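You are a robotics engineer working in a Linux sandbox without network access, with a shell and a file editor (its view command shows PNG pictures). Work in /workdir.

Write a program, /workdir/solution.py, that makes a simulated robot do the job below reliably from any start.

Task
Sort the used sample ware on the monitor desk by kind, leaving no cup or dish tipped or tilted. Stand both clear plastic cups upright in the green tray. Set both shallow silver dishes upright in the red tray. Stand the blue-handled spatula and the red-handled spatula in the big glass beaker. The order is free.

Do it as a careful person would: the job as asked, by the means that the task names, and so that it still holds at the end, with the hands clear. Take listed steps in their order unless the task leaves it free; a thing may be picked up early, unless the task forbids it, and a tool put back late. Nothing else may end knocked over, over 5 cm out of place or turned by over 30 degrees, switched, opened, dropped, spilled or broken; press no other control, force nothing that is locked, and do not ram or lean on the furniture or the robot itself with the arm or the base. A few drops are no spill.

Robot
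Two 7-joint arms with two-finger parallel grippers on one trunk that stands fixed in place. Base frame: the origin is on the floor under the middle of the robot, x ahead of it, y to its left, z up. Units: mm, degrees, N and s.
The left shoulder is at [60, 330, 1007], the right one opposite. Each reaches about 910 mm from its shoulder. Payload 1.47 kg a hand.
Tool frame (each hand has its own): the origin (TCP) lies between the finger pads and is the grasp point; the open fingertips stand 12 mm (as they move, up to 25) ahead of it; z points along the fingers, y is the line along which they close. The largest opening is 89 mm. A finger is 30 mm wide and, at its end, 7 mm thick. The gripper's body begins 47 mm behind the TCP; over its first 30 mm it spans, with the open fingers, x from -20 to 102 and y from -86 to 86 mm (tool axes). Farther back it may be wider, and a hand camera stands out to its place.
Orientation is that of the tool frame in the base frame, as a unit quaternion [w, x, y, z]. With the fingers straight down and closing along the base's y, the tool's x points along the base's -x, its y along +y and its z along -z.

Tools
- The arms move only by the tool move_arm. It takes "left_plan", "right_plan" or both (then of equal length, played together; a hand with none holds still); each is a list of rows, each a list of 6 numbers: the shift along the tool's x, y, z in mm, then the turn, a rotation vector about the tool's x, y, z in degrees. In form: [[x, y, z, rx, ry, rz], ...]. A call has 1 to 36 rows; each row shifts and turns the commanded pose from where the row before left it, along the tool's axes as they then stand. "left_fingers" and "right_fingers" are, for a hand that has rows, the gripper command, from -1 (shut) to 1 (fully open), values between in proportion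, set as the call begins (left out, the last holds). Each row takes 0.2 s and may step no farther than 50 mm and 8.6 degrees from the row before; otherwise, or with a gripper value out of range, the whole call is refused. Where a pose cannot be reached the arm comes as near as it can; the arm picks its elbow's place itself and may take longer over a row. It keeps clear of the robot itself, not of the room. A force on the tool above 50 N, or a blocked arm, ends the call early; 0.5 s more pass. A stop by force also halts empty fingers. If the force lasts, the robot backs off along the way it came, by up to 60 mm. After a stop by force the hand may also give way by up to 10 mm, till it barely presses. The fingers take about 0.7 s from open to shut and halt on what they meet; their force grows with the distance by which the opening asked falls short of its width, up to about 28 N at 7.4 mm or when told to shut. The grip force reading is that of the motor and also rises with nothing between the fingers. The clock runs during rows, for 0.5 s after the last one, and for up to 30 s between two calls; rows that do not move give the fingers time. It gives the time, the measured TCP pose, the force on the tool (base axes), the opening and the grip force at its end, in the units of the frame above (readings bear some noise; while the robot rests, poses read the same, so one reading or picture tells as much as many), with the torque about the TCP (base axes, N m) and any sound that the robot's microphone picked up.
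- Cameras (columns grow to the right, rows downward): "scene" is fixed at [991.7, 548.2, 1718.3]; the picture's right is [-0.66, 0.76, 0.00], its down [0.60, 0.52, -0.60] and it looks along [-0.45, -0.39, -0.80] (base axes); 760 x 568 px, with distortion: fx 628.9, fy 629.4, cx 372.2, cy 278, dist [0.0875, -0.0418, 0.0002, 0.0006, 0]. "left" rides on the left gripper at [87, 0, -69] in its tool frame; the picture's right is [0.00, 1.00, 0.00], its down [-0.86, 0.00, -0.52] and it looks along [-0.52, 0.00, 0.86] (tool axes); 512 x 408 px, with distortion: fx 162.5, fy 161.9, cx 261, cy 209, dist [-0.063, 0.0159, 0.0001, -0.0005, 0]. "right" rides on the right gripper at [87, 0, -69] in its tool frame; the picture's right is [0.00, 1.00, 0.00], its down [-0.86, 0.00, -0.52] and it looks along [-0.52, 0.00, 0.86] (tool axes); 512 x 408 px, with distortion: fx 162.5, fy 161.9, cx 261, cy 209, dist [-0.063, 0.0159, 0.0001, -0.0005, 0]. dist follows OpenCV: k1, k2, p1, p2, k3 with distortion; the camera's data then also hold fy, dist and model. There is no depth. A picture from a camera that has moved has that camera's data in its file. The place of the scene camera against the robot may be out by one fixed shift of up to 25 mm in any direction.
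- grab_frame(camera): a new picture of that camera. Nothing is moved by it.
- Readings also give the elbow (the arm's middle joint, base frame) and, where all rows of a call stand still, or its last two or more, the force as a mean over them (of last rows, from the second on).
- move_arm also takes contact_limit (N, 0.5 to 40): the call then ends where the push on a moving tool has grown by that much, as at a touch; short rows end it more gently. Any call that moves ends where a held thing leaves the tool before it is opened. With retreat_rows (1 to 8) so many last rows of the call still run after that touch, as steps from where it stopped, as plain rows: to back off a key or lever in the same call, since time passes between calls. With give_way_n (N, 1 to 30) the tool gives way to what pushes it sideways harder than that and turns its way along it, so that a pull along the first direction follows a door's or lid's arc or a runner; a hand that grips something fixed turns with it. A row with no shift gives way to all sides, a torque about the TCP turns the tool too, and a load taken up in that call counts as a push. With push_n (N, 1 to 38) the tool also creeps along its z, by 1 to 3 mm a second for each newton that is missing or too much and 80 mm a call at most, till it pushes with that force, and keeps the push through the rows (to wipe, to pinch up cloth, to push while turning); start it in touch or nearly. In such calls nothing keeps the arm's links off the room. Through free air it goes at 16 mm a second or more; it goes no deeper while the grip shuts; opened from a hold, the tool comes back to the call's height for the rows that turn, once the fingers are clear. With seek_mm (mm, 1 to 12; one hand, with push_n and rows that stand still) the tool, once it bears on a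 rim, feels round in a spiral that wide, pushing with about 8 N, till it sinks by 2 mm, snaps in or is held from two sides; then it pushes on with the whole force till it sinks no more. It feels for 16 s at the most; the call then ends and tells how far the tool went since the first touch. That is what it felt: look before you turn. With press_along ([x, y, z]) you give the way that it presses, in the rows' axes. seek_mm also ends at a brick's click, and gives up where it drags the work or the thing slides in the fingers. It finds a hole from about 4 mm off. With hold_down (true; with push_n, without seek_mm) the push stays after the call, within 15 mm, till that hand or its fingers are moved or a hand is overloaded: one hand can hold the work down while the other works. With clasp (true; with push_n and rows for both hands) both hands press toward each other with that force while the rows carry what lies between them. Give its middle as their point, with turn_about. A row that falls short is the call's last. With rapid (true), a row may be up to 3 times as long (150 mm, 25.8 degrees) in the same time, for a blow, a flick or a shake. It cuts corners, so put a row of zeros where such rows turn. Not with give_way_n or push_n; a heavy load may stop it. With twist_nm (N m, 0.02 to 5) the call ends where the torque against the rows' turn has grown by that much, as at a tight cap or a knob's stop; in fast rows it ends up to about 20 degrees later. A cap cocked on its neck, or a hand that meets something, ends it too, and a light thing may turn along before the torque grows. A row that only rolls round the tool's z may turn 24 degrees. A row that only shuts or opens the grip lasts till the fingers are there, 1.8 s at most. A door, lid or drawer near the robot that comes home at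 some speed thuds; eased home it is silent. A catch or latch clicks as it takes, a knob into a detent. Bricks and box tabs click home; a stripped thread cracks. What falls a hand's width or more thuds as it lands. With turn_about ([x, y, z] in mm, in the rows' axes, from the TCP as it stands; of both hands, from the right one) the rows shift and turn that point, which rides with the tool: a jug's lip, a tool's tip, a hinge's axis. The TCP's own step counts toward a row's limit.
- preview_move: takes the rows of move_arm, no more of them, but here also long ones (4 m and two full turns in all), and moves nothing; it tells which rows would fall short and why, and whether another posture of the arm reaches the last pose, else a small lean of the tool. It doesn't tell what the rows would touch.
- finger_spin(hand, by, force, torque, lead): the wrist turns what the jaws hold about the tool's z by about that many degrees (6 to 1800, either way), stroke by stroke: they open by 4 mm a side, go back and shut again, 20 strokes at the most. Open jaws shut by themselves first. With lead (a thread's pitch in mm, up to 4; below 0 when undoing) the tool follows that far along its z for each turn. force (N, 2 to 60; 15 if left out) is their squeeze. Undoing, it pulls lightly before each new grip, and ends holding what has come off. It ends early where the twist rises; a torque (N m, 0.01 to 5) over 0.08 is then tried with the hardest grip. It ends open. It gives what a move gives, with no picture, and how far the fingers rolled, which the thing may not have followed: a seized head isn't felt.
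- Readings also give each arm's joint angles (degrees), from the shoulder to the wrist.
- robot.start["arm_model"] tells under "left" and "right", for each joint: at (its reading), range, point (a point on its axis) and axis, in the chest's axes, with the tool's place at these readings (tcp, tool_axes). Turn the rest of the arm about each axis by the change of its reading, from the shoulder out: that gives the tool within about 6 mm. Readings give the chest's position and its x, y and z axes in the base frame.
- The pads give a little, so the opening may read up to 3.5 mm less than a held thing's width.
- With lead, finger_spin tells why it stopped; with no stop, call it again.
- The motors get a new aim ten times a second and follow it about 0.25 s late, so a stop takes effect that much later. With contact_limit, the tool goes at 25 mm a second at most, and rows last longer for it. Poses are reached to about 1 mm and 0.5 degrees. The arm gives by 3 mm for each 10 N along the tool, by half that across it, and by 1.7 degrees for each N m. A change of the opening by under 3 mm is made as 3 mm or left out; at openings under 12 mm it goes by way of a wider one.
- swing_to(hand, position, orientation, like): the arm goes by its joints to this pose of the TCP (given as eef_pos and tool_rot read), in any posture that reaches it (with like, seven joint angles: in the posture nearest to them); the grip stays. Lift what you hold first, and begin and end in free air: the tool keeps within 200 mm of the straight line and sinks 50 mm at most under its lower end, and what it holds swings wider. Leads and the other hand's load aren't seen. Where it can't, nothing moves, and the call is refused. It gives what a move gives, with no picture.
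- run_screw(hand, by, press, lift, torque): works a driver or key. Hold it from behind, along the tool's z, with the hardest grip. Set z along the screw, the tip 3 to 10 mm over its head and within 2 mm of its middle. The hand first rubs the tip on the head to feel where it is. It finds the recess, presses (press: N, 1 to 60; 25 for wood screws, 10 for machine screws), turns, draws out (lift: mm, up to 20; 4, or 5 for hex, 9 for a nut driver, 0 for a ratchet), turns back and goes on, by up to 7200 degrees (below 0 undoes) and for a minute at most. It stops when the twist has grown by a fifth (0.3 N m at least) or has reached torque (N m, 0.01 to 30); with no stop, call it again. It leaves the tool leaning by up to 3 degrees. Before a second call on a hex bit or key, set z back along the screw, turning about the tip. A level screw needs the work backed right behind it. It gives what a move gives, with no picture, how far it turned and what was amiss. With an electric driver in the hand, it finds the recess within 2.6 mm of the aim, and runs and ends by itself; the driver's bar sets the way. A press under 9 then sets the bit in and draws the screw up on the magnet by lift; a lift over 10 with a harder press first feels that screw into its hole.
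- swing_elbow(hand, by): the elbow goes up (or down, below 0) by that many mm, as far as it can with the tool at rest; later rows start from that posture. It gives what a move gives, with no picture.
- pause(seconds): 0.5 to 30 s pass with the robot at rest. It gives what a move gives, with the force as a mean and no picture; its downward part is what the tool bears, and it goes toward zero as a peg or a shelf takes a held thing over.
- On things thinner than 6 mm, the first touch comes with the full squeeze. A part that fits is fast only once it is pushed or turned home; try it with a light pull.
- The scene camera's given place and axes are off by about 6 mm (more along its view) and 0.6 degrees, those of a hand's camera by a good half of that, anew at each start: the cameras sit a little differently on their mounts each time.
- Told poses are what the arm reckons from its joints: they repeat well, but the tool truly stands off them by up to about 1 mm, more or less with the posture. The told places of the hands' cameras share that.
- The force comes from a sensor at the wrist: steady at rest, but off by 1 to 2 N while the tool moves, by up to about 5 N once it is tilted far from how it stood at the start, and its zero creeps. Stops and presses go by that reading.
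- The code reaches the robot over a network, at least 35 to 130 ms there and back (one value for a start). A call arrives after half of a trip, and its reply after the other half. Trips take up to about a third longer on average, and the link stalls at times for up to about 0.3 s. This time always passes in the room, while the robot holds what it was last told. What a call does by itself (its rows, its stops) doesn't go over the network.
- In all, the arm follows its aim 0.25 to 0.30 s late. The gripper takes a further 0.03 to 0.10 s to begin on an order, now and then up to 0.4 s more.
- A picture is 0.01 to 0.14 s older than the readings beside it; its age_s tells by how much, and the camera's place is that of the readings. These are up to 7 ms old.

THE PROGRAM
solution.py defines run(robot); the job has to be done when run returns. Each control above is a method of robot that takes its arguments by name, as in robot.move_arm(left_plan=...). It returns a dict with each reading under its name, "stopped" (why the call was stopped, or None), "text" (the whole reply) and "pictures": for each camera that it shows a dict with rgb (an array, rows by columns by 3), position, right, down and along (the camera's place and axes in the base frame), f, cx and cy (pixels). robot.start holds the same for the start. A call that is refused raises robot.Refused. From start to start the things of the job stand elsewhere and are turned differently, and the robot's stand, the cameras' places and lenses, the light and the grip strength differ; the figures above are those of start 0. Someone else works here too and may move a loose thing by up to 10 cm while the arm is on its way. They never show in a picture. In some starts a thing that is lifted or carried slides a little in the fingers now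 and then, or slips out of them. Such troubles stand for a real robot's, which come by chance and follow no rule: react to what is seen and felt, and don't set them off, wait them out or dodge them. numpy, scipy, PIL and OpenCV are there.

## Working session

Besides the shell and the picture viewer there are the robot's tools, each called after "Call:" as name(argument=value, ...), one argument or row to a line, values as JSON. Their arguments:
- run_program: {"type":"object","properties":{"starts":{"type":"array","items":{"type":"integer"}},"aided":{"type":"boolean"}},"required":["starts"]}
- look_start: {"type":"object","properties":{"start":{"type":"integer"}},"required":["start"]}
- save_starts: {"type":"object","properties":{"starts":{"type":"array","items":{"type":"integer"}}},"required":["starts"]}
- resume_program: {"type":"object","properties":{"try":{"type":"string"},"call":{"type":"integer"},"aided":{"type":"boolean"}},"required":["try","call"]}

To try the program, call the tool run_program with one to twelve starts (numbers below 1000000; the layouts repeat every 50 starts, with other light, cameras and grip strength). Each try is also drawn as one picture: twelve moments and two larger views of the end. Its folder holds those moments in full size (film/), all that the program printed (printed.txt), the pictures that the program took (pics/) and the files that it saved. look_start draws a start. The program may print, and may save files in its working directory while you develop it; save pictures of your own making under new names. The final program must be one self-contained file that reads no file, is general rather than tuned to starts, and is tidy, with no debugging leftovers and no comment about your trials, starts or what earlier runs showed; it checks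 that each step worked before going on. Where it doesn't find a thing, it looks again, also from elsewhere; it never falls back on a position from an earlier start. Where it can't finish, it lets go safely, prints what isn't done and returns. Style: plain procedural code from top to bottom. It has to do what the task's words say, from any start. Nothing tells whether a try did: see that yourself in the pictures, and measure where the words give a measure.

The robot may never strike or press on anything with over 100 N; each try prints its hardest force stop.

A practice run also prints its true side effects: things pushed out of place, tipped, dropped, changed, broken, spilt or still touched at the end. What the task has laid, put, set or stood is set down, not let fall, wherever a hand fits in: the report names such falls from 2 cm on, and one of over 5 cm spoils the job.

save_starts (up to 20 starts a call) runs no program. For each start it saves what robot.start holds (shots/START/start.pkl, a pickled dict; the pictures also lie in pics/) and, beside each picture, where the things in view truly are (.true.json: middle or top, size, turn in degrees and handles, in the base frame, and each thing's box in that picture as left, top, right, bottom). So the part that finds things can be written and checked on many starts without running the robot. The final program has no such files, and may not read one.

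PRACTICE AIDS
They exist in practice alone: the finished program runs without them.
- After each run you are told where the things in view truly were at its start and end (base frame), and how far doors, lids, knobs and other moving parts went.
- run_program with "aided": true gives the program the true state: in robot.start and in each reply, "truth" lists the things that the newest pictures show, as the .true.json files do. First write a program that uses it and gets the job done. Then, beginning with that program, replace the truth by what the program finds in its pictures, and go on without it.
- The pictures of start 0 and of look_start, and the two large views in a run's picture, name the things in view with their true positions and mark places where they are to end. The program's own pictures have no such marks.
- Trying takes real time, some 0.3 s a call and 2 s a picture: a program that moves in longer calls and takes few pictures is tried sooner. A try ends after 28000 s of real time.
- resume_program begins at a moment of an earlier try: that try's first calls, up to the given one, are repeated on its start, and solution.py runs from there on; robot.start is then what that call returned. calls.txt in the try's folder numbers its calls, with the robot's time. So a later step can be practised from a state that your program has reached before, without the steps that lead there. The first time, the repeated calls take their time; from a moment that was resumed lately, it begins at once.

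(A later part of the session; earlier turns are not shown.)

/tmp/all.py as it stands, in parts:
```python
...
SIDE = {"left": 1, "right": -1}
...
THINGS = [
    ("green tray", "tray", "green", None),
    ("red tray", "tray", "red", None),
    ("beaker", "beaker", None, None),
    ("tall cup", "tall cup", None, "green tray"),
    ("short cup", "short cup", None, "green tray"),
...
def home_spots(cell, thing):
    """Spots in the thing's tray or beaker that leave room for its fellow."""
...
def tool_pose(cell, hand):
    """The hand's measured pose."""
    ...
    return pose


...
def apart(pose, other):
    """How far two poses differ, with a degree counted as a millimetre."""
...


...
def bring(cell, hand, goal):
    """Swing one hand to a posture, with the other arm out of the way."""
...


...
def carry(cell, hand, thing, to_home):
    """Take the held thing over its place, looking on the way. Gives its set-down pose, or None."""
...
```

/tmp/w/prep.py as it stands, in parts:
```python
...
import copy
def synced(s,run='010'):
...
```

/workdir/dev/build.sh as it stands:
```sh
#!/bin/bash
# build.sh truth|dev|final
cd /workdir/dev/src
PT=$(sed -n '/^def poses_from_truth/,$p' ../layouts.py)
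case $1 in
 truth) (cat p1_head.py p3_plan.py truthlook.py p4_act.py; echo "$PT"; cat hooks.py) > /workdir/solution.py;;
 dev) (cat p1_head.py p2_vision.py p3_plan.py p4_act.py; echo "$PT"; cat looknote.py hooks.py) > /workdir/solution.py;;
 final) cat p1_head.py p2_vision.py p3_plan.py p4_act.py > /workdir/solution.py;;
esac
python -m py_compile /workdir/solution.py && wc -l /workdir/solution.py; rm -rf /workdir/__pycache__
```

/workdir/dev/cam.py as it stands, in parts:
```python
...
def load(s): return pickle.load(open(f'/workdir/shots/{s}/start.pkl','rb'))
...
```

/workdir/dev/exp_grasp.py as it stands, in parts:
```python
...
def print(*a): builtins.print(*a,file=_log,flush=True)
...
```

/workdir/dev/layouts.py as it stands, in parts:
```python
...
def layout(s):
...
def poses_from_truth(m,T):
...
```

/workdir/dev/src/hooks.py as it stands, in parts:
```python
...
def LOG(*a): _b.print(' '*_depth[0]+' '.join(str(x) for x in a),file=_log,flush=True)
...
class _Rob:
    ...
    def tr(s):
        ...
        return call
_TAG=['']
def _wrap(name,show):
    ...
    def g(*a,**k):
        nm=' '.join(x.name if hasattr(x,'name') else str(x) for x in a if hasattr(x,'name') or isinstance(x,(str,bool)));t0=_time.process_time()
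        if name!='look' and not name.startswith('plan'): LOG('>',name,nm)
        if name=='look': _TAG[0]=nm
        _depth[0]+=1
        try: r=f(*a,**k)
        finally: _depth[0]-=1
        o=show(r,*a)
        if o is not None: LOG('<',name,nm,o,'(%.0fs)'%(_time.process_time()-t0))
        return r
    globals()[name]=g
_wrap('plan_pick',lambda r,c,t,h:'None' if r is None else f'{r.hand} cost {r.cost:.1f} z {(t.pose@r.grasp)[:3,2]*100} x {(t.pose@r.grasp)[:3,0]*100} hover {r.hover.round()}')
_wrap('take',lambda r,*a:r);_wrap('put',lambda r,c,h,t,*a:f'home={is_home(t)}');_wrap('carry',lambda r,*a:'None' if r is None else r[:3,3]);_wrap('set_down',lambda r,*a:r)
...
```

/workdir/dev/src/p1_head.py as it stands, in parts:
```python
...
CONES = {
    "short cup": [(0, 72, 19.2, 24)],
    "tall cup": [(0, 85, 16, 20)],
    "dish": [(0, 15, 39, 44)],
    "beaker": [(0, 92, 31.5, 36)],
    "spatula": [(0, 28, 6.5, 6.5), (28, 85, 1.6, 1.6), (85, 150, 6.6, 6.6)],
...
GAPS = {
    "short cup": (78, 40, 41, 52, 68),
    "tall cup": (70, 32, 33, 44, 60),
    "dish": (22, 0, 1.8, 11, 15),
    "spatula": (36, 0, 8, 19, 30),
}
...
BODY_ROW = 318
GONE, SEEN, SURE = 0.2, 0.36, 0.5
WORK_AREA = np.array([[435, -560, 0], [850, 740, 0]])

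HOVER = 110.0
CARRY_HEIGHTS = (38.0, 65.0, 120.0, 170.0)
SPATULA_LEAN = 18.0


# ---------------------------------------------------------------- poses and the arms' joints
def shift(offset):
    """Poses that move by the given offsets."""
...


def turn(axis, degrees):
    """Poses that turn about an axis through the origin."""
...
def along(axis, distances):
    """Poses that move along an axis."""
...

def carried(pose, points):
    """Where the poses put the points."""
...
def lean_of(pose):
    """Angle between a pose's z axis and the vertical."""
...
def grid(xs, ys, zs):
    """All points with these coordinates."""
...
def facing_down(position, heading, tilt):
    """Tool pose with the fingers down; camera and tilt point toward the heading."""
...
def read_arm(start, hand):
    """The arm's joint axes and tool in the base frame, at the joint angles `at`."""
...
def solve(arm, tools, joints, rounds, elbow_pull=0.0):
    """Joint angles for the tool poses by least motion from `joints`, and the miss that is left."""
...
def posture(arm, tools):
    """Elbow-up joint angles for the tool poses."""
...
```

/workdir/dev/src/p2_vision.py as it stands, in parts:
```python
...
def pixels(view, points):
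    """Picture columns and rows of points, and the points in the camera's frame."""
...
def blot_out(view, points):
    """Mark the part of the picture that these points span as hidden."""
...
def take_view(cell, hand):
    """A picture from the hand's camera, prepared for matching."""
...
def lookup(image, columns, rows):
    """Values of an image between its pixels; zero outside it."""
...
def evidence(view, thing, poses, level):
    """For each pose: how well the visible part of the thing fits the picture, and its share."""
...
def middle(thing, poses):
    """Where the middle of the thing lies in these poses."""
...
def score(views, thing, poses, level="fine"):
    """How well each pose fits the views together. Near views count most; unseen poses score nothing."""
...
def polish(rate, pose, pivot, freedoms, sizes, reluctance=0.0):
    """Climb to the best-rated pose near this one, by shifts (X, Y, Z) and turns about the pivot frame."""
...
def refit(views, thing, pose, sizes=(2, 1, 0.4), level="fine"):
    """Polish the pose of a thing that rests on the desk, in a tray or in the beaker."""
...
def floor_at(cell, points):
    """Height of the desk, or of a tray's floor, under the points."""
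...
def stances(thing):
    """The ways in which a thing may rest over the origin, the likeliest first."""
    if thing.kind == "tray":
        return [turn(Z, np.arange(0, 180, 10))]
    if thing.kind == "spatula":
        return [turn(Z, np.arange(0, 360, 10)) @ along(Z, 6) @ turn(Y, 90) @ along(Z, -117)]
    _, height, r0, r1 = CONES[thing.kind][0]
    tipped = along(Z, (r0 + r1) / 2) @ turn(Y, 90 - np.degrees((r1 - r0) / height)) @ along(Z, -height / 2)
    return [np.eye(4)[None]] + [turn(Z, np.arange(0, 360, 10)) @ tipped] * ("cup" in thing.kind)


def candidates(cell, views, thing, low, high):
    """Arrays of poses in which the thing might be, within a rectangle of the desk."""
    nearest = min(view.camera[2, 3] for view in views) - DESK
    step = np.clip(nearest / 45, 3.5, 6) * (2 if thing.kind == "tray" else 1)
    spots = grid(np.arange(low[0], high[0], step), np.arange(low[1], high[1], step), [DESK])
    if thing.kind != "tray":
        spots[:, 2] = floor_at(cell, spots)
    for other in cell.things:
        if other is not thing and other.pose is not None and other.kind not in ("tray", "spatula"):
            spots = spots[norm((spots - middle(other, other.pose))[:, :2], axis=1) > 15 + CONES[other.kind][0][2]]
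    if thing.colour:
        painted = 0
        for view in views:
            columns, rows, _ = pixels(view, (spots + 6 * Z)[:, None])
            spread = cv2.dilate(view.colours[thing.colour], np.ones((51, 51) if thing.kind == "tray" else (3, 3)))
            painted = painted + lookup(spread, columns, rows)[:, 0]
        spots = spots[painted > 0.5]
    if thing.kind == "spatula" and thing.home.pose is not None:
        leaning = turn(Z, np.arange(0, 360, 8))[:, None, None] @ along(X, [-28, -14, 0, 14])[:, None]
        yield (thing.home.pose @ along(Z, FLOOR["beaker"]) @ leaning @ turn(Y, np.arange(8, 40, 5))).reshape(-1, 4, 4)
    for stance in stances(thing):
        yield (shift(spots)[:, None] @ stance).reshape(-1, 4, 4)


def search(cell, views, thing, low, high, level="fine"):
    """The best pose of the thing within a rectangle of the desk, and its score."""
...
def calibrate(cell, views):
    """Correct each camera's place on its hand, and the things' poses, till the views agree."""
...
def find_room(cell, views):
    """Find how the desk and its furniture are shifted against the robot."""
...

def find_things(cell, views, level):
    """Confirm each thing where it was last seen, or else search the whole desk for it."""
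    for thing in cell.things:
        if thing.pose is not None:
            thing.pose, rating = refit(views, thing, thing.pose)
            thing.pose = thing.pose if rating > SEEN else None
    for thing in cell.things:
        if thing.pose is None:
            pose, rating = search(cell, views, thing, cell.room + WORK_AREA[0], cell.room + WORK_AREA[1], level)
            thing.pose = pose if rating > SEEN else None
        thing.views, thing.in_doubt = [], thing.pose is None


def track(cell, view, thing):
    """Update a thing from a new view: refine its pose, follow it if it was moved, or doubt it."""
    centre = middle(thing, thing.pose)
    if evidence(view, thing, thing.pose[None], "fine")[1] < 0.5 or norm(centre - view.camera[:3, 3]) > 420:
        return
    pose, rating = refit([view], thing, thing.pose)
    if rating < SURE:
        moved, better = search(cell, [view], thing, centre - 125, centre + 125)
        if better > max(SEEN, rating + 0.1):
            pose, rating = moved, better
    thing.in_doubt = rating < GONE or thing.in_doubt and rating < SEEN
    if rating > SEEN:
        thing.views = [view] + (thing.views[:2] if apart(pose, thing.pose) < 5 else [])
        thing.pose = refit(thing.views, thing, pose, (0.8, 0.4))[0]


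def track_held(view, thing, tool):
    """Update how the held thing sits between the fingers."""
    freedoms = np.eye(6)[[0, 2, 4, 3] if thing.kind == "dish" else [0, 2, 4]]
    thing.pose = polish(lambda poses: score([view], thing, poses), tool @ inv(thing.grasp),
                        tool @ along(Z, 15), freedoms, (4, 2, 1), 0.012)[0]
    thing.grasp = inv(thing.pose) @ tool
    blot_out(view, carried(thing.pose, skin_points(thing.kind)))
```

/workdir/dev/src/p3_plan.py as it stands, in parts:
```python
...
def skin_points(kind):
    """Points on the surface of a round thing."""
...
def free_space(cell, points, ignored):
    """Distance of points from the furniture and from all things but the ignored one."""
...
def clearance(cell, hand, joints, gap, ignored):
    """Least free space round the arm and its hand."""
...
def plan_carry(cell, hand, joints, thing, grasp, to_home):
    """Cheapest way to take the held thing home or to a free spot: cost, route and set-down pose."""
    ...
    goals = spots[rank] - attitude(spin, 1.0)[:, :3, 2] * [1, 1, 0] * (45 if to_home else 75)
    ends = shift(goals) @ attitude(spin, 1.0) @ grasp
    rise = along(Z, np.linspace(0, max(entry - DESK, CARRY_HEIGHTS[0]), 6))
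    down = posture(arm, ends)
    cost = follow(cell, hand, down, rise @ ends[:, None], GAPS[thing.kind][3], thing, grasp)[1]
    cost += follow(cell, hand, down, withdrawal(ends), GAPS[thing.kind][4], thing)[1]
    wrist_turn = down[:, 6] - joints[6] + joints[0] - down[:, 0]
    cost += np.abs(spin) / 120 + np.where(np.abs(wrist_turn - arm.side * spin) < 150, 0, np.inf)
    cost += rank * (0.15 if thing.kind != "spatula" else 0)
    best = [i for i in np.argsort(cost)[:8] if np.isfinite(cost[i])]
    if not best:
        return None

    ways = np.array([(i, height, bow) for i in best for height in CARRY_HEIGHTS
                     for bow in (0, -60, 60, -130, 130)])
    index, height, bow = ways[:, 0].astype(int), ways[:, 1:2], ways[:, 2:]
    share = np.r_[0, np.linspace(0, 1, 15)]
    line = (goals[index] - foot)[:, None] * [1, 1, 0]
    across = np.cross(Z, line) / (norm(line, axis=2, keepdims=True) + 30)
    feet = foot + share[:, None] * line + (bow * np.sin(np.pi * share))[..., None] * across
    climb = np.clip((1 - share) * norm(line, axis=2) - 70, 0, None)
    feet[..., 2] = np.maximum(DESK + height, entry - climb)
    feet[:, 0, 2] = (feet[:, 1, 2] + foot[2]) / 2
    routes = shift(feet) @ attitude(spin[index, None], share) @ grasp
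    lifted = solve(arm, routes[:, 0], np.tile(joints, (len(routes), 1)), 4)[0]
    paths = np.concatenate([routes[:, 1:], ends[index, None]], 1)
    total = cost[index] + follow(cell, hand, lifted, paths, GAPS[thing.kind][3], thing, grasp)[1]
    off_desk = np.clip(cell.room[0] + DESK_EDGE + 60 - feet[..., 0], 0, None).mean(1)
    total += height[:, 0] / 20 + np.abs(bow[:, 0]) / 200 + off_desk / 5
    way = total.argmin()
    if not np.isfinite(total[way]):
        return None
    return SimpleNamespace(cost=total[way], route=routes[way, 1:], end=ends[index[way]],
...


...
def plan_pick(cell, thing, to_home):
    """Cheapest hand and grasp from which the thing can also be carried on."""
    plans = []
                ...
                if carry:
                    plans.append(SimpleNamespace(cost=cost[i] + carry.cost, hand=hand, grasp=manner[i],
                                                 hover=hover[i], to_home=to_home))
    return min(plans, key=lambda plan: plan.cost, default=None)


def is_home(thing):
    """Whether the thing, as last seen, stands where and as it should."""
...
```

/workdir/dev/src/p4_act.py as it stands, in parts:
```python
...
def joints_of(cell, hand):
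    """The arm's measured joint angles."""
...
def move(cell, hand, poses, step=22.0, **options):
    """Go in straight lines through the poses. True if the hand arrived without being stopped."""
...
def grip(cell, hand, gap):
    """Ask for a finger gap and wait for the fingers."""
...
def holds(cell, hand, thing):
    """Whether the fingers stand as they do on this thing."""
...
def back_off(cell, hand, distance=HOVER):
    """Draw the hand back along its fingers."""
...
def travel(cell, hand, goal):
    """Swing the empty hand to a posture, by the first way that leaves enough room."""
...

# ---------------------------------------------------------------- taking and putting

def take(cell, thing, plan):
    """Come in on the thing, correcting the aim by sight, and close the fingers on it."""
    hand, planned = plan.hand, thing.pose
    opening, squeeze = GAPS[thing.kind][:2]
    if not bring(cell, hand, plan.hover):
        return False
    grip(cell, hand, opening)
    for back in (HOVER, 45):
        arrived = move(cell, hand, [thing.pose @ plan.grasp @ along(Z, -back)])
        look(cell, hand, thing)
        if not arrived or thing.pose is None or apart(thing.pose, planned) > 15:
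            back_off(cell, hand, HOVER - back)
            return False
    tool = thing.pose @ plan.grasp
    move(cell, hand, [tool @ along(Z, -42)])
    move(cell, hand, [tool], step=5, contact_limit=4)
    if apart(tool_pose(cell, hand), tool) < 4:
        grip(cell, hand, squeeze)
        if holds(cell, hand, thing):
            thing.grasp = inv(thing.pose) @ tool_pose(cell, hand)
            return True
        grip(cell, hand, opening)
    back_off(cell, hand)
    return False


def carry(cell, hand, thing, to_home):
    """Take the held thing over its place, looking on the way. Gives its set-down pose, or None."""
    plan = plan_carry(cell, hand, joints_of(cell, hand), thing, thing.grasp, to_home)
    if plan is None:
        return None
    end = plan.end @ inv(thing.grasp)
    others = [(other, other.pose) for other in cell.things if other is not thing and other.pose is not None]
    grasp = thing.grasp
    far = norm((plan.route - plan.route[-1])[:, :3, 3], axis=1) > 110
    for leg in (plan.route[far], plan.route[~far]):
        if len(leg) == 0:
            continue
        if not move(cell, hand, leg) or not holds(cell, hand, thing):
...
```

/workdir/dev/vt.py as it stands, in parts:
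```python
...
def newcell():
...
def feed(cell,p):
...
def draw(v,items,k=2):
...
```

```bash
cd /workdir/dev/src && cp -r ../src /tmp/src_before_look && python - <<'EOF'
import re
def sub(f,a,b):
    s=open(f).read();assert s.count(a)==1,(f,a,s.count(a));open(f,'w').write(s.replace(a,b))
# ---- head
sub('p1_head.py','''GONE, SEEN, SURE = 0.2, 0.36, 0.5
''','''
# Scores: below GONE a thing is not there, above SEEN it is, above SURE no better place is sought.
# One view alone has to score MOVED to show a thing at a new place.
GONE, SEEN, SURE = 0.2, 0.36, 0.5
MOVED = {"tray": 0.36, "spatula": 0.36, "beaker": 0.38, "dish": 0.45, "tall cup": 0.5, "short cup": 0.5}
''')
sub('p1_head.py','''HOVER = 110.0
CARRY_HEIGHTS = (38.0, 65.0, 120.0, 170.0)
''','''# Where the left hand looks from (x, y, z, heading, tilt), mirrored for the right; then where it looks again.
VIEWPOINTS = [
    [(470, 440, 1020, 0, 25), (600, 330, 1000, 80, 0), (560, 170, 1000, -70, 10), (480, 40, 1020, -20, 25)],
    [(520, 480, 1000, 30, 10), (620, 300, 990, -20, 10), (500, 200, 990, 20, 0), (600, 20, 1000, -50, 10)],
]

HOVER = 110.0
CARRY_HEIGHTS = (38.0, 65.0, 120.0, 170.0)
# Sideways bows of a route: how far, and how late along it.
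BOWS = [(0, 1)] + [(side * far, late) for side in (1, -1) for far, late in ((60, 1), (130, 1), (90, 0.6), (90, 2.5))]
''')
# ---- vision
sub('p2_vision.py','''    """The ways in which a thing may rest over the origin, the likeliest first."""''','''    """The ways in which a thing may rest over the origin. A cup whose stance is known keeps it."""''')
sub('p2_vision.py','''    return [np.eye(4)[None]] + [turn(Z, np.arange(0, 360, 10)) @ tipped] * ("cup" in thing.kind)
''','''    ways = [np.eye(4)[None]] + [turn(Z, np.arange(0, 360, 10)) @ tipped] * ("cup" in thing.kind)
    return ways if thing.pose is None else [ways[-1 if lean_of(thing.pose) > 60 else 0]]
''')
sub('p2_vision.py','''        spots[:, 2] = floor_at(cell, spots)
    for other in cell.things:
        if other is not thing and other.pose is not None and other.kind not in ("tray", "spatula"):
            spots = spots[norm((spots - middle(other, other.pose))[:, :2], axis=1) > 15 + CONES[other.kind][0][2]]
    if thing.colour:
        painted = 0
        for view in views:
            columns, rows, _ = pixels(view, (spots + 6 * Z)[:, None])
            spread = cv2.dilate(view.colours[thing.colour], np.ones((51, 51) if thing.kind == "tray" else (3, 3)))
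            painted = painted + lookup(spread, columns, rows)[:, 0]
        spots = spots[painted > 0.5]
''','''        spots[:, 2] = floor_at(cell, spots)
    if thing.colour:
        probes = 6 * Z + grid([-1, 0, 1], [-1, 0, 1], [0]) * (55 if thing.kind == "tray" else 2)
        spots = spots[sum(lookup(view.colours[thing.colour], *pixels(view, spots[:, None] + probes)[:2]).mean(1)
                          for view in views) > 0.2]
    else:
        for other in cell.things:
            if other is not thing and other.pose is not None and not other.colour:
                spots = spots[norm((spots - middle(other, other.pose))[:, :2], axis=1) > 15 + CONES[other.kind][0][2]]
''')
s=open('p2_vision.py').read()
s=s[:s.index('def find_things')]+'''def find_things(cell, views, level):
    """Confirm each thing where it was last seen, or else search the whole desk for it."""
    for thing in cell.things:
        if thing.pose is not None:
            pose, rating = refit(views, thing, thing.pose)
            if rating < SURE:
                centre = middle(thing, pose)
                pose, rating = max((pose, rating), search(cell, views, thing, centre - 40, centre + 40),
                                   key=lambda match: match[1])
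            thing.pose = pose if rating > SEEN else None
    for thing in cell.things:
        if thing.pose is None:
            pose, rating = search(cell, views, thing, cell.room + WORK_AREA[0], cell.room + WORK_AREA[1], level)
            thing.pose = pose if rating > SEEN else None
        thing.views, thing.in_doubt = views, False


def track(cell, view, thing):
    """Update a thing from a new view: refine its pose, follow it if it was moved, or doubt it."""
    centre = middle(thing, thing.pose)
    if evidence(view, thing, thing.pose[None], "fine")[1] < 0.5 or norm(centre - view.camera[:3, 3]) > 380:
        return
    pose, rating = refit([view], thing, thing.pose)
    if rating < SURE:
        reach = 30 if rating > 0.3 else 125
        moved, better = search(cell, [view], thing, centre - reach, centre + reach)
        if better > max(MOVED[thing.kind], rating + 0.12):
            pose, rating = moved, better
    thing.in_doubt = rating < (SEEN if thing.in_doubt else GONE)
    if rating > SEEN:
        if apart(pose, thing.pose) > 9:
            thing.pose, thing.views = pose, []
        thing.views = thing.views[-9:] + [view]
        thing.pose = refit(thing.views, thing, thing.pose)[0]


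def track_held(view, thing, tool):
    """Note where the held thing has clearly slid between the fingers, and hide it from the view."""
    thing.pose = tool @ inv(thing.grasp)
    freedoms = np.eye(6)[[0, 2, 4, 3] if thing.kind == "dish" else [0, 2, 4]]
    pose, rating = polish(lambda poses: score([view], thing, poses), thing.pose,
                          tool @ along(Z, 15), freedoms, (4, 2, 1), 0.012)
    if rating > max(SURE, score([view], thing, thing.pose[None])[0] + 0.2) and apart(pose, thing.pose) > 7:
        thing.pose, thing.grasp = pose, inv(pose) @ tool
    blot_out(view, carried(thing.pose, skin_points(thing.kind)))


def look(cell, hand, held=None):
    """Take a picture and bring all that it shows up to date."""
    view = take_view(cell, hand)
    if held is not None:
        track_held(view, held, tool_pose(cell, hand))
    for thing in cell.things:
        if thing is not held and thing.pose is not None:
            track(cell, view, thing)


def survey(cell):
    """Look over the whole desk with both hands, and again from elsewhere if a thing is missing."""
    for viewpoints in VIEWPOINTS:
        views = []
        for hand, arm in cell.arms.items():
            for x, y, z, heading, tilt in viewpoints:
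                tool = facing_down([x, arm.side * y, z], arm.side * heading, tilt)
                bring(cell, hand, posture(arm, tool[None])[0])
                views.append(take_view(cell, hand))
        if all(thing.pose is None for thing in cell.things):
            find_room(cell, views)
            find_things(cell, views, "coarse")
            calibrate(cell, views)
        find_things(cell, views, "fine")
        if all(thing.pose is not None for thing in cell.things):
            return


'''
open('p2_vision.py','w').write(s)
# ---- plan
sub('p3_plan.py','''    cost += rank * (0.15 if thing.kind != "spatula" else 0)
''','''    cost += rank * (0.15 if thing.kind != "spatula" else 0)
    for fellow in cell.things:
        if to_home and fellow.home is thing.home and fellow is not thing and fellow.pose is not None:
            way_in = norm(spots - fellow.pose[:3, 3], axis=1)[rank]
            cost += (way_in.max() - way_in) / 50
''')
sub('p3_plan.py','''    ways = np.array([(i, height, bow) for i in best for height in CARRY_HEIGHTS
                     for bow in (0, -60, 60, -130, 130)])
    index, height, bow = ways[:, 0].astype(int), ways[:, 1:2], ways[:, 2:]
''','''    ways = np.array([(i, height, *bow) for i in best for height in CARRY_HEIGHTS for bow in BOWS])
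    index, height, bow, late = ways[:, 0].astype(int), ways[:, 1:2], ways[:, 2:3], ways[:, 3:]
''')
sub('p3_plan.py','(bow * np.sin(np.pi * share))','(bow * np.sin(np.pi * share ** late))')
sub('p3_plan.py','''    total += height[:, 0] / 20 + np.abs(bow[:, 0]) / 200 + off_desk / 5
''','''    total += (height[:, 0] - CARRY_HEIGHTS[0]) / (5 if "cup" in thing.kind else 20)
    total += np.abs(bow[:, 0]) / 200 + off_desk / 5
''')
sub('p3_plan.py','np.argsort(cost)[:8]','np.argsort(cost)[:6]')
sub('p3_plan.py','''                    plans.append(SimpleNamespace(cost=cost[i] + carry.cost, hand=hand, grasp=manner[i],
                                                 hover=hover[i], to_home=to_home))
    return min(plans, key=lambda plan: plan.cost, default=None)
''','''                    plans.append(SimpleNamespace(cost=cost[i] + carry.cost, thing=thing, hand=hand,
                                                 grasp=manner[i], hover=hover[i], to_home=to_home))
    return min(plans, key=lambda plan: plan.cost, default=None)


def next_plan(cell):
    """The first easy transfer that is left to do, or else the least hard. Spatulas rather go last."""
    plans = []
    for thing in cell.things:
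        if thing.home is None or thing.pose is None or thing.home.pose is None:
            continue
        if thing.tries < MOST_TRIES and not is_home(thing):
            plan = plan_pick(cell, thing, True) or plan_pick(cell, thing, False)
            if plan is not None:
                plans.append((plan.cost + 15 * (not plan.to_home) + 10 * (thing.kind == "spatula"), plan))
                if plan.to_home and plan.cost < 10:
                    break
    return min(plans, key=lambda entry: entry[0], default=(0, None))[1]
''')
sub('p1_head.py','SPATULA_LEAN = 18.0\n','SPATULA_LEAN = 18.0\nMOST_TRIES = 8\n')
EOF
cd /workdir/dev; cat > plantest.py <<'EOF'
import sys,time,types,pickle,numpy as np,os
sys.path.insert(0,'/workdir/dev')
from layouts import *
m=types.ModuleType('m');exec(open('/workdir/dev/src/p1_head.py').read()+open('/workdir/dev/src/p3_plan.py').read(),m.__dict__)
np.set_printoptions(suppress=True,precision=0,linewidth=200)
NS=types.SimpleNamespace
DETAIL=float(os.environ.get('DETAIL',0))
def mk(s):
    S=pickle.load(open(f'/workdir/shots/{s}/start.pkl','rb'));P,room=poses_from_truth(m,layout(s))
    if room is None:
        room=np.zeros(3)
        for d in P.get('dish',[]):
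            o=d[:2,3]-[710,-130]
            if np.abs((o+25)%50-25).max()<1.5 and -110<o.min() and o.max()<60: room=np.r_[o,0]
    cell=NS(arms={h:m.read_arm(S,h) for h in m.SIDE},room=room,random=np.random.default_rng(0),things=[])
    by={}
    for n,k,c,h in m.THINGS:
        L=P.get(n if k=='tray' else k,[]);t=NS(name=n,kind=k,colour=c,home=by.get(h),pose=L.pop(0) if L else None,tries=0,in_doubt=False);by[n]=t;cell.things.append(t)
    return cell
def play(cell,s):
    out=[];t0=time.time()
    for _ in range(12):
        p=m.next_plan(cell)
        if p is None: break
        t=p.thing;to_home=p.to_home
        arm=cell.arms[p.hand];tool=t.pose@p.grasp;q=m.posture(arm,tool[None])[0]
        c=m.plan_carry(cell,p.hand,q,t,p.grasp,to_home)
        if c is None: out.append('carry none');break
        h=(c.route[3]@np.linalg.inv(p.grasp))[2,3]-785
        out.append(f'{t.name[:3]} {p.hand[0]}{"" if to_home else " RELAY"} c{p.cost:.0f} t{180-m.lean_of(tool):.0f} h{h:.0f}')
        if DETAIL and p.cost>DETAIL:
            G=m.GAPS[t.kind];qq=q[None];o=[]
            def info(qq,T,gap,held):
                cl=m.clearance(cell,p.hand,qq,gap,t)[0];hc=m.free_space(cell,m.carried(T@np.linalg.inv(p.grasp),m.skin_points(t.kind)),t).min()
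                return cl,hc,min(np.minimum(qq-arm.limits[0],arm.limits[1]-qq).min(),qq[0,3]-30,150-qq[0,5])
            g=info(qq,tool,G[0],0);R=[]
            for T in c.route: qq=m.solve(arm,T[None],qq,6)[0];R.append(info(qq,T,G[3],1))
            D=[]
            for z in np.linspace(c.route[-1][2,3]-c.end[2,3],0,8): T=m.along(m.Z,z)@c.end;qq=m.solve(arm,T[None],qq,6)[0];D.append(info(qq,T,G[4],1))
            print('   ',s,t.name,p.hand,'cost %.0f'%p.cost,'grasp',np.array(g),'route',np.min(R,0),'down',np.min(D,0),'q',qq[0],'end',c.end[:3,3],'z',c.end[:3,2]*100)
        t.pose=c.end@np.linalg.inv(p.grasp);t.tries+=1
        if to_home and t.kind=='spatula':
            a=t.pose[:3,2]*[1,1,0];a/=np.linalg.norm(a);t.pose=m.shift(t.home.pose[:3,3]-28*a+[0,0,6])@m.turn(np.cross(m.Z,a),34)
    left=[t.name+('?' if t.pose is None or t.home.pose is None else '!!') for t in cell.things[3:] if not m.is_home(t)]
    print(s,cell.room[:2],' | '.join(out),left or '',f'{time.time()-t0:.0f}s',flush=True)
if __name__=='__main__':
    for s in map(int,sys.argv[1:]): play(mk(s),s)
EOF
export OMP_NUM_THREADS=1 OPENBLAS_NUM_THREADS=1
(python plantest.py $(seq 0 2 28) > /tmp/w/pa.txt 2>&1 & python plantest.py $(seq 1 2 29) > /tmp/w/pb.txt 2>&1; wait); sort -n /tmp/w/p[ab].txt
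```

```text
Still running in the background as job /tmp/bash_jobs.1000/0c3bdae69d3f (pid 3260).
```

```bash
cd /workdir/dev/src && python - <<'EOF'
s=open('p4_act.py').read()
s=s[:s.index('# ---------------------------------------------------------------- taking and putting')]+'''# ---------------------------------------------------------------- taking and putting

def take(cell, plan):
    """Come in on the thing, correcting the aim by sight, and close the fingers on it."""
    hand, thing, planned = plan.hand, plan.thing, plan.thing.pose
    opening, squeeze = GAPS[thing.kind][:2]
    if not bring(cell, hand, plan.hover):
        return False
    grip(cell, hand, opening)
    for back in (HOVER, 45, 0):
        aim = thing.pose
        tool = aim @ plan.grasp @ along(Z, -back)
        if back > 0:
            move(cell, hand, [tool])
        else:
            move(cell, hand, [tool @ along(Z, -42)])
            move(cell, hand, [tool], step=5, contact_limit=4)
        look(cell, hand)
        if thing.in_doubt or apart(thing.pose, planned) > 15 or apart(tool_pose(cell, hand), tool) > 4:
            back_off(cell, hand, HOVER - back)
            return False
    if apart(thing.pose, aim) < 7:
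        grip(cell, hand, squeeze)
        if holds(cell, hand, thing):
            thing.grasp = inv(aim) @ tool_pose(cell, hand)
            return True
        grip(cell, hand, opening)
    back_off(cell, hand)
    thing.in_doubt, thing.views = True, []
    look(cell, hand)
    return False


def carry(cell, hand, thing, to_home):
    """Take the held thing over its place, looking on the way. Gives its set-down pose, or None."""
    plan = plan_carry(cell, hand, joints_of(cell, hand), thing, thing.grasp, to_home)
    if plan is None:
        return None
    end = plan.end @ inv(thing.grasp)
    others = [(other, other.pose) for other in cell.things if other is not thing and other.pose is not None]
    grasp = thing.grasp
    far = norm((plan.route - plan.route[-1])[:, :3, 3], axis=1) > 110
    for leg in (plan.route[far], plan.route[~far]):
        if len(leg) == 0:
            continue
        if not move(cell, hand, leg) or not holds(cell, hand, thing):
            return None
        look(cell, hand, thing)
        if thing.grasp is not grasp or any(apart(other.pose, pose) > 12 for other, pose in others):
            return None
        if to_home and thing.home.in_doubt:
            return None
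    if to_home:
        spots = home_spots(cell, thing)
        offsets = spots - plan.spot
        if len(spots) == 0 or norm(offsets, axis=1).min() > 15:
            return None
        end = shift(offsets[norm(offsets, axis=1).argmin()]) @ end
    return end


def set_down(cell, hand, thing, end):
    """Lower the held thing till it touches. True if it touched where the floor should be."""
    tool = end @ thing.grasp
    above = along(Z, tool_pose(cell, hand)[2, 3] - tool[2, 3]) @ tool
    if not move(cell, hand, [above]):
        return False
    for _ in range(2):
        move(cell, hand, [along(Z, -6) @ tool], step=4, contact_limit=2.5)
        if not holds(cell, hand, thing):
            return False
        if tool_pose(cell, hand)[2, 3] - tool[2, 3] < (7 if thing.kind == "dish" else 13):
            return True
    move(cell, hand, [above])
    return False


def put(cell, plan):
    """Lift the thing, carry it to its place, let go of it there and see how it stands."""
    hand, thing, placed = plan.hand, plan.thing, None
    move(cell, hand, [along(Z, CARRY_HEIGHTS[0]) @ tool_pose(cell, hand)])
    for attempt in range(7):
        if placed is None and holds(cell, hand, thing):
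            look(cell, hand, thing)
            end = carry(cell, hand, thing, plan.to_home and attempt < 4 and not thing.home.in_doubt)
            if end is not None and set_down(cell, hand, thing, end):
                placed = end
    if placed is None and holds(cell, hand, thing):
        move(cell, hand, [along(Z, -200) @ tool_pose(cell, hand)], step=4, contact_limit=3)
    thing.pose, thing.in_doubt, thing.views = placed, True, []
    grip(cell, hand, GAPS[thing.kind][4])
    back_off(cell, hand)
    look(cell, hand)


def run(robot):
    """Sort the ware, then park the arms and say what is not done."""
    cell = SimpleNamespace(robot=robot, reading=robot.start, room=np.zeros(3), things=[],
                           arms={hand: read_arm(robot.start, hand) for hand in SIDE},
                           mounts={hand: np.eye(4) for hand in SIDE}, random=np.random.default_rng(1))
    for arm in cell.arms.values():
        arm.rest = posture(arm, facing_down([340, 520 * arm.side, 1150], 0, 0)[None])[0]
    for name, kind, colour, home in THINGS:
        home = next((thing for thing in cell.things if thing.name == home), None)
        cell.things.append(SimpleNamespace(name=name, kind=kind, colour=colour, home=home, pose=None,
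                                           in_doubt=False, views=[], grasp=None, tries=0))

    survey(cell)
    plan = next_plan(cell)
    while plan is not None:
        plan.thing.tries += 1
        if take(cell, plan):
            put(cell, plan)
        plan = None if any(thing.in_doubt for thing in cell.things) else next_plan(cell)
        if plan is None:
            survey(cell)
            plan = next_plan(cell)

    for hand, arm in cell.arms.items():
        travel(cell, hand, arm.rest)
    undone = [thing.name for thing in cell.things if thing.home is not None and not is_home(thing)]
    print("Not done: " + ", ".join(undone) if undone else "All the ware is sorted.")
'''
open('p4_act.py','w').write(s)
h=open('hooks.py').read()
a=h.index("_wrap('plan_pick'");b=h.index("_M=_ty")
h=h[:a]+'''_wrap('plan_pick',lambda r,c,t,h:'None' if r is None else f'{r.hand} cost {r.cost:.1f} z {(t.pose@r.grasp)[:3,2]*100} x {(t.pose@r.grasp)[:3,0]*100}')
_wrap('take',lambda r,*a:r);_wrap('put',lambda r,c,p:f'home={is_home(p.thing)} doubt={p.thing.in_doubt}');_wrap('carry',lambda r,*a:'None' if r is None else r[:3,3]);_wrap('set_down',lambda r,*a:r)
_wrap('survey',lambda r,c,*a:' '.join(f'{t.name}:{None if t.pose is None else _note(c,t,t.views)}' for t in c.things)+f' room {c.room}')
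def _note(c,t,views):
    p=middle(t,t.pose);s=f'({p[0]:.0f},{p[1]:.0f},{p[2]:.0f} l{lean_of(t.pose):.0f}) r{score(views,t,t.pose[None])[0]:.2f}'
    L=poses_from_truth(_M,c.robot.last_truth)[0].get(t.name if t.kind=='tray' else t.kind,[])
    if L: s+=' e%.0f'%min(norm(middle(t,q)-p) for q in L)
    return s
_track=track
def track(cell,view,t):
    p,n,d=t.pose,len(t.views),t.in_doubt;_track(cell,view,t);a=apart(p,t.pose)
    if t.in_doubt or d or a>4 or (t is _CUR[0] and t.views and t.views[-1] is view): LOG('   ~',t.name,'DOUBT' if t.in_doubt else '','MOVED %.0f'%a if a>4 else '',_note(cell,t,[view]))
_th=track_held
def track_held(view,t,tool):
    g=t.grasp;_th(view,t,tool)
    if g is not t.grasp: LOG('   ~ SLID',t.name,'%.0f'%apart(g,t.grasp),'lean %.0f'%lean_of(t.pose))
'''+h[b:]
h=h.replace("""        nm=' '.join(x.name if hasattr(x,'name') else str(x) for x in a if hasattr(x,'name') or isinstance(x,(str,bool)));t0=_time.process_time()
        if name!='look' and not name.startswith('plan'): LOG('>',name,nm)
        if name=='look': _TAG[0]=nm
""","""        nm=' '.join(x.name if hasattr(x,'name') else x.thing.name if hasattr(x,'thing') else str(x) for x in a if hasattr(x,'name') or hasattr(x,'thing') or isinstance(x,(str,bool)));t0=_time.process_time()
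        if not name.startswith('plan'): LOG('>',name,nm);_TAG[0]=name+' '+nm
        if name=='take': _CUR[0]=a[1].thing
""").replace("_TAG=['']","_TAG=[''];_CUR=[None]")
open('hooks.py','w').write(h)
EOF
sed -i 's/cat looknote.py hooks.py/cat hooks.py/' ../build.sh; sort -n /tmp/w/p[ab].txt
```

```text
0 [0. 0.] tal l c3 t25 h38 | sho l c4 t10 h38 | fir r c9 t20 h38 | sec r c13 t20 h38 | red l c10 t30 h38 | blu r RELAY c2 t30 h38 | blu l c16 t20 h75  91s
1 [   0. -100.] tal l c5 t10 h38 | sho l c4 t10 h38 | fir r c8 t20 h38 | sec r c14 t20 h38 | blu r c11 t20 h38 | red l c22 t0 h38  62s
2 [0. 0.] tal l c3 t10 h38 | sho l c3 t10 h38 | sec r c8 t20 h38 | fir r c16 t20 h38 | red l c11 t20 h38 | blu r RELAY c3 t20 h38 | blu l c32 t0 h38  67s
3 [0. 0.] tal l c3 t10 h38 | sho l c3 t10 h38 | fir r c9 t20 h38 | sec r c15 t20 h38 | blu l c12 t15 h42 | red l c20 t0 h38  60s
4 [   0. -100.] tal l c3 t10 h38 | sho l c3 t10 h38 | fir r c9 t20 h38 | sec r c15 t20 h38 | red l c13 t0 h38 | blu l c20 t0 h38  50s
5 [0. 0.] tal l c2 t10 h38 | sho l c4 t10 h38 | fir r c9 t20 h38 | sec r c17 t20 h38 | red l c15 t20 h38 | blu l c19 t15 h38  58s
6 [0. 0.] tal l c2 t10 h38 | sho l c4 t10 h38 | fir r c10 t20 h38 | sec r c15 t20 h38 | red l c11 t20 h38 | blu r RELAY c4 t20 h38 | blu l c19 t0 h38  88s
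7 [0. 0.] tal l c3 t10 h38 | sho l c3 t10 h38 | fir r c9 t20 h38 | sec r c14 t20 h38 | blu l c11 t15 h38 | red l c19 t0 h38  57s
8 [0. 0.] tal l c4 t10 h38 | sho l c3 t10 h38 | sec r c8 t20 h38 | fir r c21 t20 h38 | red l c12 t30 h38 | blu l c20 t0 h38  70s
9 [  0. -50.] tal l c3 t10 h38 | sho l c3 t10 h38 | fir r c9 t20 h38 | sec r c16 t20 h38 | blu l c9 t30 h38 | red l c24 t15 h38  71s
10 [   0. -100.] tal l c4 t25 h38 | sho l c4 t10 h38 | fir r c8 t20 h38 | sec r c15 t20 h38 | red l c13 t0 h38 | blu l c23 t0 h38  59s
11 [0. 0.] tal l c4 t25 h38 | sho l c4 t10 h38 | fir r c9 t20 h38 | sec r c14 t20 h38 | red l c11 t15 h38 | blu l c18 t0 h38  54s
12 [  0. -50.] tal l c3 t10 h38 | sho l c6 t10 h38 | fir r c9 t20 h38 | sec r c15 t20 h38 | blu l c8 t30 h38 | red r c29 t20 h38  60s
13 [0. 0.] tal l c3 t10 h38 | sho l c4 t10 h38 | fir r c8 t20 h38 | sec r c14 t20 h38 | blu l c8 t30 h38 | red l c17 t15 h38  71s
14 [  0. -50.] tal l c3 t10 h38 | sho l c3 t10 h38 | fir r c9 t20 h38 | sec r c17 t20 h38 | blu l c14 t0 h38 | red l c23 t0 h38  59s
15 [0. 0.] tal l c3 t40 h38 | sho l c3 t10 h38 | fir r c9 t20 h38 | sec r c14 t20 h38 | blu r c11 t20 h38 | red l c19 t15 h38  70s
16 [   0. -100.] tal l c9 t25 h38 | sho l c4 t10 h38 | fir r c9 t20 h38 | sec r c14 t20 h38 | red l c9 t20 h109 | blu l c14 t45 h38  64s
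17 [0. 0.] tal l c3 t10 h38 | sho l c3 t10 h38 | fir r c9 t20 h38 | sec r c16 t20 h38 | red l c12 t20 h67 | blu l c19 t0 h38  62s
```

```bash
sort -n /tmp/w/p[ab].txt | tail -12
```

```text
18 [  0. -50.] tal l c3 t10 h38 | sho l c4 t10 h38 | fir r c9 t20 h38 | sec r c15 t20 h38 | red l c7 t30 h38 | blu r RELAY c2 t15 h38 | blu l c13 t45 h38  75s
19 [   0. -100.] tal l c4 t25 h38 | sho l c4 t10 h38 | fir r c8 t20 h38 | sec r c14 t20 h38 | red l c8 t30 h38 | blu r RELAY c2 t30 h38 | blu l c17 t15 h38  80s
20 [0. 0.] tal l c5 t25 h38 | sho l c5 t10 h38 | fir r c9 t20 h38 | sec r c14 t20 h38 | red l c14 t0 h38 | blu l c23 t0 h38  55s
21 [0. 0.] tal l c4 t10 h38 | sho l c4 t10 h38 | fir r c9 t20 h38 | sec r c18 t20 h38 | red l c14 t0 h38 | blu l c22 t0 h38  63s
22 [-50. -50.] tal l c3 t10 h38 | sho l c3 t10 h38 | fir r c8 t20 h38 | sec r c14 t20 h38 | red l c12 t15 h85 | blu r c17 t0 h38  56s
23 [  0. -50.] tal l c4 t25 h38 | sho l c4 t10 h38 | fir r c9 t20 h38 | sec r c14 t20 h38 | red l c15 t0 h38 | blu l c19 t0 h38  48s
24 [-50. -50.] tal l c4 t10 h38 | sho r c4 t25 h38 | sec r c8 t20 h38 | fir r c15 t20 h38 | red l c8 t30 h38 | blu l c19 t0 h38  62s
25 [   0. -100.] tal l c5 t10 h38 | sho l c6 t10 h38 | fir r c8 t20 h38 | sec r c15 t20 h38 | red l c8 t30 h38 | blu r RELAY c3 t20 h38 | blu l c18 t0 h38  55s
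26 [0. 0.] tal l c4 t10 h38 | sho l c4 t10 h38 | fir r c9 t20 h38 | sec r c13 t20 h38 | red l c12 t15 h38 | blu l c30 t0 h38  56s
27 [0. 0.] tal l c3 t10 h38 | sho l c6 t10 h38 | fir r c10 t20 h38 | sec r c13 t20 h38 | red l c10 t20 h38 | blu l c23 t0 h38  49s
28 [0. 0.] tal l c3 t10 h38 | sho l c4 t10 h38 | fir r c8 t20 h38 | sec r c13 t20 h38 | red l c12 t0 h38 | blu l c18 t0 h38  45s
29 [0. 0.] tal l c3 t10 h38 | sho l c4 t10 h38 | fir r c9 t20 h38 | sec r c16 t20 h38 | red l c8 t30 h38 | blu l c14 t30 h38  53s
```

```bash
cat > /tmp/t11.py <<'EOF'
"replay look() on recorded runs"
import sys; sys.path.insert(0,'/tmp/w')
from prep import *
for s in map(int,sys.argv[1:]):
    est=None;lastheld=None;V=[];t0=time.time();out=[]
    for i,p,v,cell,held,fresh in synced(s):
        if i<8:
            V.append(v);continue
        if est is None:
            est=newcell();est.mounts,est.room,poses=pickle.load(open(f'/tmp/cal{s}.pkl','rb'))
            for t,q in zip(est.things,poses): t.pose=q;t.views=V
            V=[]
        by={t.name:t for t in est.things};tr={t.name:t for t in cell.things}
        if p['tag'] in('left','right'):
            V.append(v)
            if len(V)==8:
                t1=time.time();m.find_things(est,V,'fine')
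                out.append('   survey '+' '.join('None' if t.pose is None else f'{m.score(V,t,t.pose[None])[0]:.2f}/{norm((m.middle(t,t.pose)-m.middle(t,tr[t.name].pose))):.0f}'+('' if not t.home else 'H' if m.is_home(t) else f' l{m.lean_of(t.pose):.0f}') for t in est.things)+f' {time.time()-t1:.0f}s');V=[]
                if s==6 and i>70: break
            continue
        feed(est,p);tool=m.tool_pose(est,p['cam']);h=None
        if held:
            h=by[held.name]
            if lastheld is not h: h.grasp=inv(held.pose)@tool
        elif lastheld:
            q=tr[lastheld.name].pose.copy()
            if lastheld.kind=='spatula' and m.lean_of(q)<60:
                a=q[:3,2]*[1,1,0];a/=norm(a);q=m.shift(by['beaker'].pose[:3,3]-14*a+[0,0,6])@m.turn(np.cross(m.Z,a),18)
            if lastheld.kind=='short cup' and m.lean_of(q)>20: q=None
            lastheld.pose,lastheld.in_doubt,lastheld.views=q,True,[]
        lastheld=h;g=h and h.grasp
        m.look(est,p['cam'],h)
        if h and g is not h.grasp: out.append(f'   {i} slid {h.name} {m.apart(g,h.grasp):.0f} err {m.apart(h.grasp,inv(held.pose)@tool):.0f}')
        for t in est.things:
            if t is h or t.pose is None or not(t.in_doubt or t.views and t.views[-1].told is not None and t.name in fresh): continue
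            e=norm(m.middle(t,t.pose)-m.middle(t,tr[t.name].pose))
            if t.in_doubt or e>(5 if t.kind!='spatula' or m.lean_of(t.pose)>60 else 14): out.append(f'   {i} [{p["tag"]}] {t.name} {"DOUBT" if t.in_doubt else ""} e{e:.0f} r{m.score([v],t,t.pose[None])[0]:.2f} rtrue{m.score([v],t,tr[t.name].pose[None])[0]:.2f}')
    print(s,f'{time.time()-t0:.0f}s');print('\n'.join(out),flush=True)
EOF
export OMP_NUM_THREADS=1 OPENBLAS_NUM_THREADS=1; cd /tmp/w
(python /tmp/t11.py 1 2 3 4 5 6 > a.txt 2>&1 & python /tmp/t11.py 7 8 9 10 11 12 > b.txt 2>&1; wait); cat a.txt b.txt | cut -c1-170
```

```text
1 31s
   survey 0.83/2 0.82/1 0.59/1 0.56/2H 0.61/3H 0.67/1H 0.57/1H 0.48/3H 0.53/4H 2s
2 26s
   survey 0.86/2 0.81/1 0.50/2 0.57/3H 0.62/3H 0.66/2H 0.68/0H 0.50/7H None 2s
3 21s
   33 [left red spatula] second dish  e6 r0.51 rtrue0.36
   34 [left red spatula] second dish  e6 r0.51 rtrue0.36
   35 [left beaker red spatula] second dish  e6 r0.00 rtrue0.00
   36 [left beaker red spatula] second dish  e6 r0.00 rtrue0.00
   37 [left red spatula] second dish  e6 r0.00 rtrue0.00
   38 [left blue spatula] second dish  e6 r0.00 rtrue0.00
   39 [left blue spatula] second dish  e6 r0.00 rtrue0.00
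   40 [left blue spatula] second dish  e6 r0.00 rtrue0.00
   41 [left beaker blue spatula] second dish  e6 r0.22 rtrue0.29
   42 [left beaker blue spatula] second dish  e6 r0.00 rtrue0.00
   43 [left blue spatula] second dish  e6 r0.00 rtrue0.00
   survey 0.83/2 0.67/2 0.52/1 0.55/1H 0.58/2H 0.67/1H 0.64/1H 0.55/2H 0.64/3H 1s
4 23s
   19 [left short cup] short cup DOUBT e0 r0.33 rtrue0.33
   20 [right first dish] short cup DOUBT e0 r0.24 rtrue0.24
   21 [right first dish] short cup DOUBT e0 r0.02 rtrue0.02
   22 [right first dish] short cup DOUBT e0 r0.02 rtrue0.02
   23 [right red tray first dish] short cup DOUBT e0 r0.00 rtrue0.00
   24 [right red tray first dish] short cup DOUBT e0 r0.00 rtrue0.00
   25 [right first dish] short cup DOUBT e0 r0.00 rtrue0.00
   26 [right second dish] short cup DOUBT e0 r0.00 rtrue0.00
   27 [right second dish] short cup DOUBT e0 r0.00 rtrue0.00
   28 [right second dish] short cup DOUBT e0 r0.00 rtrue0.00
   29 [right red tray second dish] short cup DOUBT e0 r0.00 rtrue0.00
   30 [right red tray second dish] short cup DOUBT e0 r0.00 rtrue0.00
   31 [right second dish] short cup DOUBT e0 r0.00 rtrue0.00
   32 [left red spatula] short cup DOUBT e0 r0.13 rtrue0.13
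   33 [left red spatula] short cup DOUBT e0 r0.00 rtrue0.00
   34 [left red spatula] short cup DOUBT e0 r0.00 rtrue0.00
   35 [left beaker red spatula] short cup DOUBT e0 r0.17 rtrue0.17
   36 [left beaker red spatula] short cup DOUBT e0 r0.00 rtrue0.00
   37 [left red spatula] short cup DOUBT e0 r-0.01 rtrue-0.01
   38 [left blue spatula] short cup DOUBT e0 r0.00 rtrue0.00
   39 [left blue spatula] short cup DOUBT e0 r0.00 rtrue0.00
   40 [left blue spatula] short cup DOUBT e0 r0.00 rtrue0.00
   41 [left beaker blue spatula] short cup DOUBT e0 r0.00 rtrue0.00
   42 [left beaker blue spatula] short cup DOUBT e0 r0.00 rtrue0.00
   43 [left blue spatula] short cup DOUBT e0 r0.00 rtrue0.00
   survey 0.87/1 0.85/2 0.51/1 0.57/2H 0.53/3H 0.53/4H 0.58/3H 0.52/9H 0.61/1H 1s
5 22s
   survey 0.91/2 0.87/1 0.54/2 0.59/2H 0.59/1H 0.63/1H 0.54/1H 0.54/3H 0.41/2H 1s
6 82s
   32 [left red spatula] blue spatula  e18 r0.46 rtrue-0.26
   survey 0.88/2 0.77/2 0.57/1 0.56/1H 0.44/2 l86 0.60/1H 0.52/2H 0.51/6H 0.55/3H 48s
   62 [left short cup] blue spatula DOUBT e3 r-0.18 rtrue-0.18
   65 [left short cup] short cup  e7 r0.09 rtrue-0.02
   66 [left short cup] short cup  e7 r0.07 rtrue-0.05
   survey 0.87/2 0.77/2 0.54/2 0.59/1H 0.40/1 l86 0.61/1H 0.51/2H 0.59/4H 0.55/4H 1s
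7 29s
   21 [right first dish] short cup  e10 r0.55 rtrue0.34
   22 [right first dish] short cup  e10 r0.53 rtrue0.34
   23 [right red tray first dish] short cup  e10 r0.00 rtrue0.23
   24 [right red tray first dish] short cup  e10 r0.00 rtrue0.00
   25 [right first dish] short cup  e10 r0.00 rtrue0.00
   26 [right second dish] short cup  e10 r0.00 rtrue0.00
   27 [right second dish] short cup  e10 r0.00 rtrue0.00
   28 [right second dish] short cup  e10 r0.00 rtrue0.00
   29 [right red tray second dish] short cup  e10 r0.00 rtrue0.00
   30 [right red tray second dish] short cup  e10 r0.00 rtrue0.00
   31 [right second dish] short cup  e10 r0.00 rtrue0.00
   32 [left red spatula] short cup  e10 r0.23 rtrue0.14
   33 [left red spatula] short cup  e10 r0.09 rtrue0.01
   34 [left red spatula] short cup  e10 r0.06 rtrue0.03
   35 [left beaker red spatula] short cup  e10 r0.00 rtrue0.00
   36 [left beaker red spatula] short cup  e10 r0.00 rtrue0.00
   37 [left red spatula] short cup  e10 r0.17 rtrue0.06
   38 [left blue spatula] short cup  e10 r0.00 rtrue0.00
   39 [left blue spatula] short cup  e10 r0.00 rtrue0.00
   40 [left blue spatula] short cup  e10 r0.00 rtrue0.00
   41 [left beaker blue spatula] short cup  e8 r0.25 rtrue0.28
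   42 [left beaker blue spatula] short cup  e8 r0.00 rtrue0.00
   43 [left blue spatula] short cup  e8 r0.00 rtrue-0.00
   survey 0.72/2 0.81/2 0.47/2 0.47/1H 0.50/3H 0.55/1H 0.51/2H 0.51/5H 0.41/4H 1s
8 22s
   39 [left red spatula] blue spatula  e15 r0.56 rtrue0.59
   40 [left blue spatula] blue spatula  e15 r-0.01 rtrue-0.01
   41 [left blue spatula] blue spatula  e15 r0.00 rtrue0.00
   42 [left blue spatula] blue spatula  e15 r0.00 rtrue0.00
   survey 0.83/2 0.78/0 0.51/1 0.48/4H 0.53/2H 0.55/2H 0.54/2H 0.56/4H 0.58/8H 1s
9 19s
   survey 0.86/0 0.77/3 0.48/1 0.52/1H 0.62/1H 0.63/1H 0.61/2H 0.37/9H 0.44/3H 2s
10 22s
   survey 0.83/2 0.82/1 0.50/2 0.46/4H 0.56/3H 0.57/2H 0.63/1H 0.53/10H 0.54/3H 1s
11 24s
   survey 0.79/2 0.83/1 0.53/1 0.56/1H 0.51/1H 0.56/0H 0.54/3H 0.61/1H 0.57/5H 1s
12 19s
   29 slid second dish 9 err 99
   29 [right red tray second dish] first dish  e6 r0.45 rtrue0.30
   30 [right red tray second dish] first dish  e6 r0.25 rtrue0.26
   survey 0.91/1 0.88/2 0.55/1 0.63/2H 0.68/2H 0.53/3H 0.57/1H 0.51/9H 0.53/3H 1s
```

```bash
cat > /tmp/t12.py <<'EOF'
import sys; sys.path.insert(0,'/tmp/w')
from prep import *
rowsI=[]
for s,name,idx in ((2,'blue spatula',range(52,56)),(9,'red spatula',range(44,48)),(7,'blue spatula',range(44,48)),(6,'short cup',range(53,57)),(6,'short cup',(17,61,62,63))):
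    ims=[]
    for i,p,v,cell,held,fresh in synced(s):
        if i in idx:
            t=[t for t in cell.things if t.name==name][0]
            q,r=m.refit([v],t,t.pose,(3,2,1,.4));u,w,_=m.pixels(v,m.middle(t,t.pose)[None]);u,w=int(np.clip(u[0],70,440)),int(np.clip(w[0],70,330))
            im=draw(v,[(t,q,(0,255,255))] if t.kind=='spatula' else [],k=3)[3*(w-65):3*(w+65),3*(u-65):3*(u+65)].copy()
            if t.colour: im[:130,:130]=(v.colours[t.colour][w-65:w+65,u-65:u+65,None]*255).astype(np.uint8)
            cv2.putText(im,f'{s}/{i} r{r:.2f}',(140,20),0,.7,(0,255,0),2);ims.append(im)
        if i>=max(idx): break
    rowsI.append(np.hstack(ims))
cv2.imwrite('/workdir/dev/z.png',np.vstack(rowsI))
EOF
export OMP_NUM_THREADS=1 OPENBLAS_NUM_THREADS=1; python /tmp/t12.py; grep -c pic /workdir/runs/010_start2/log.txt
```

```text
69
```

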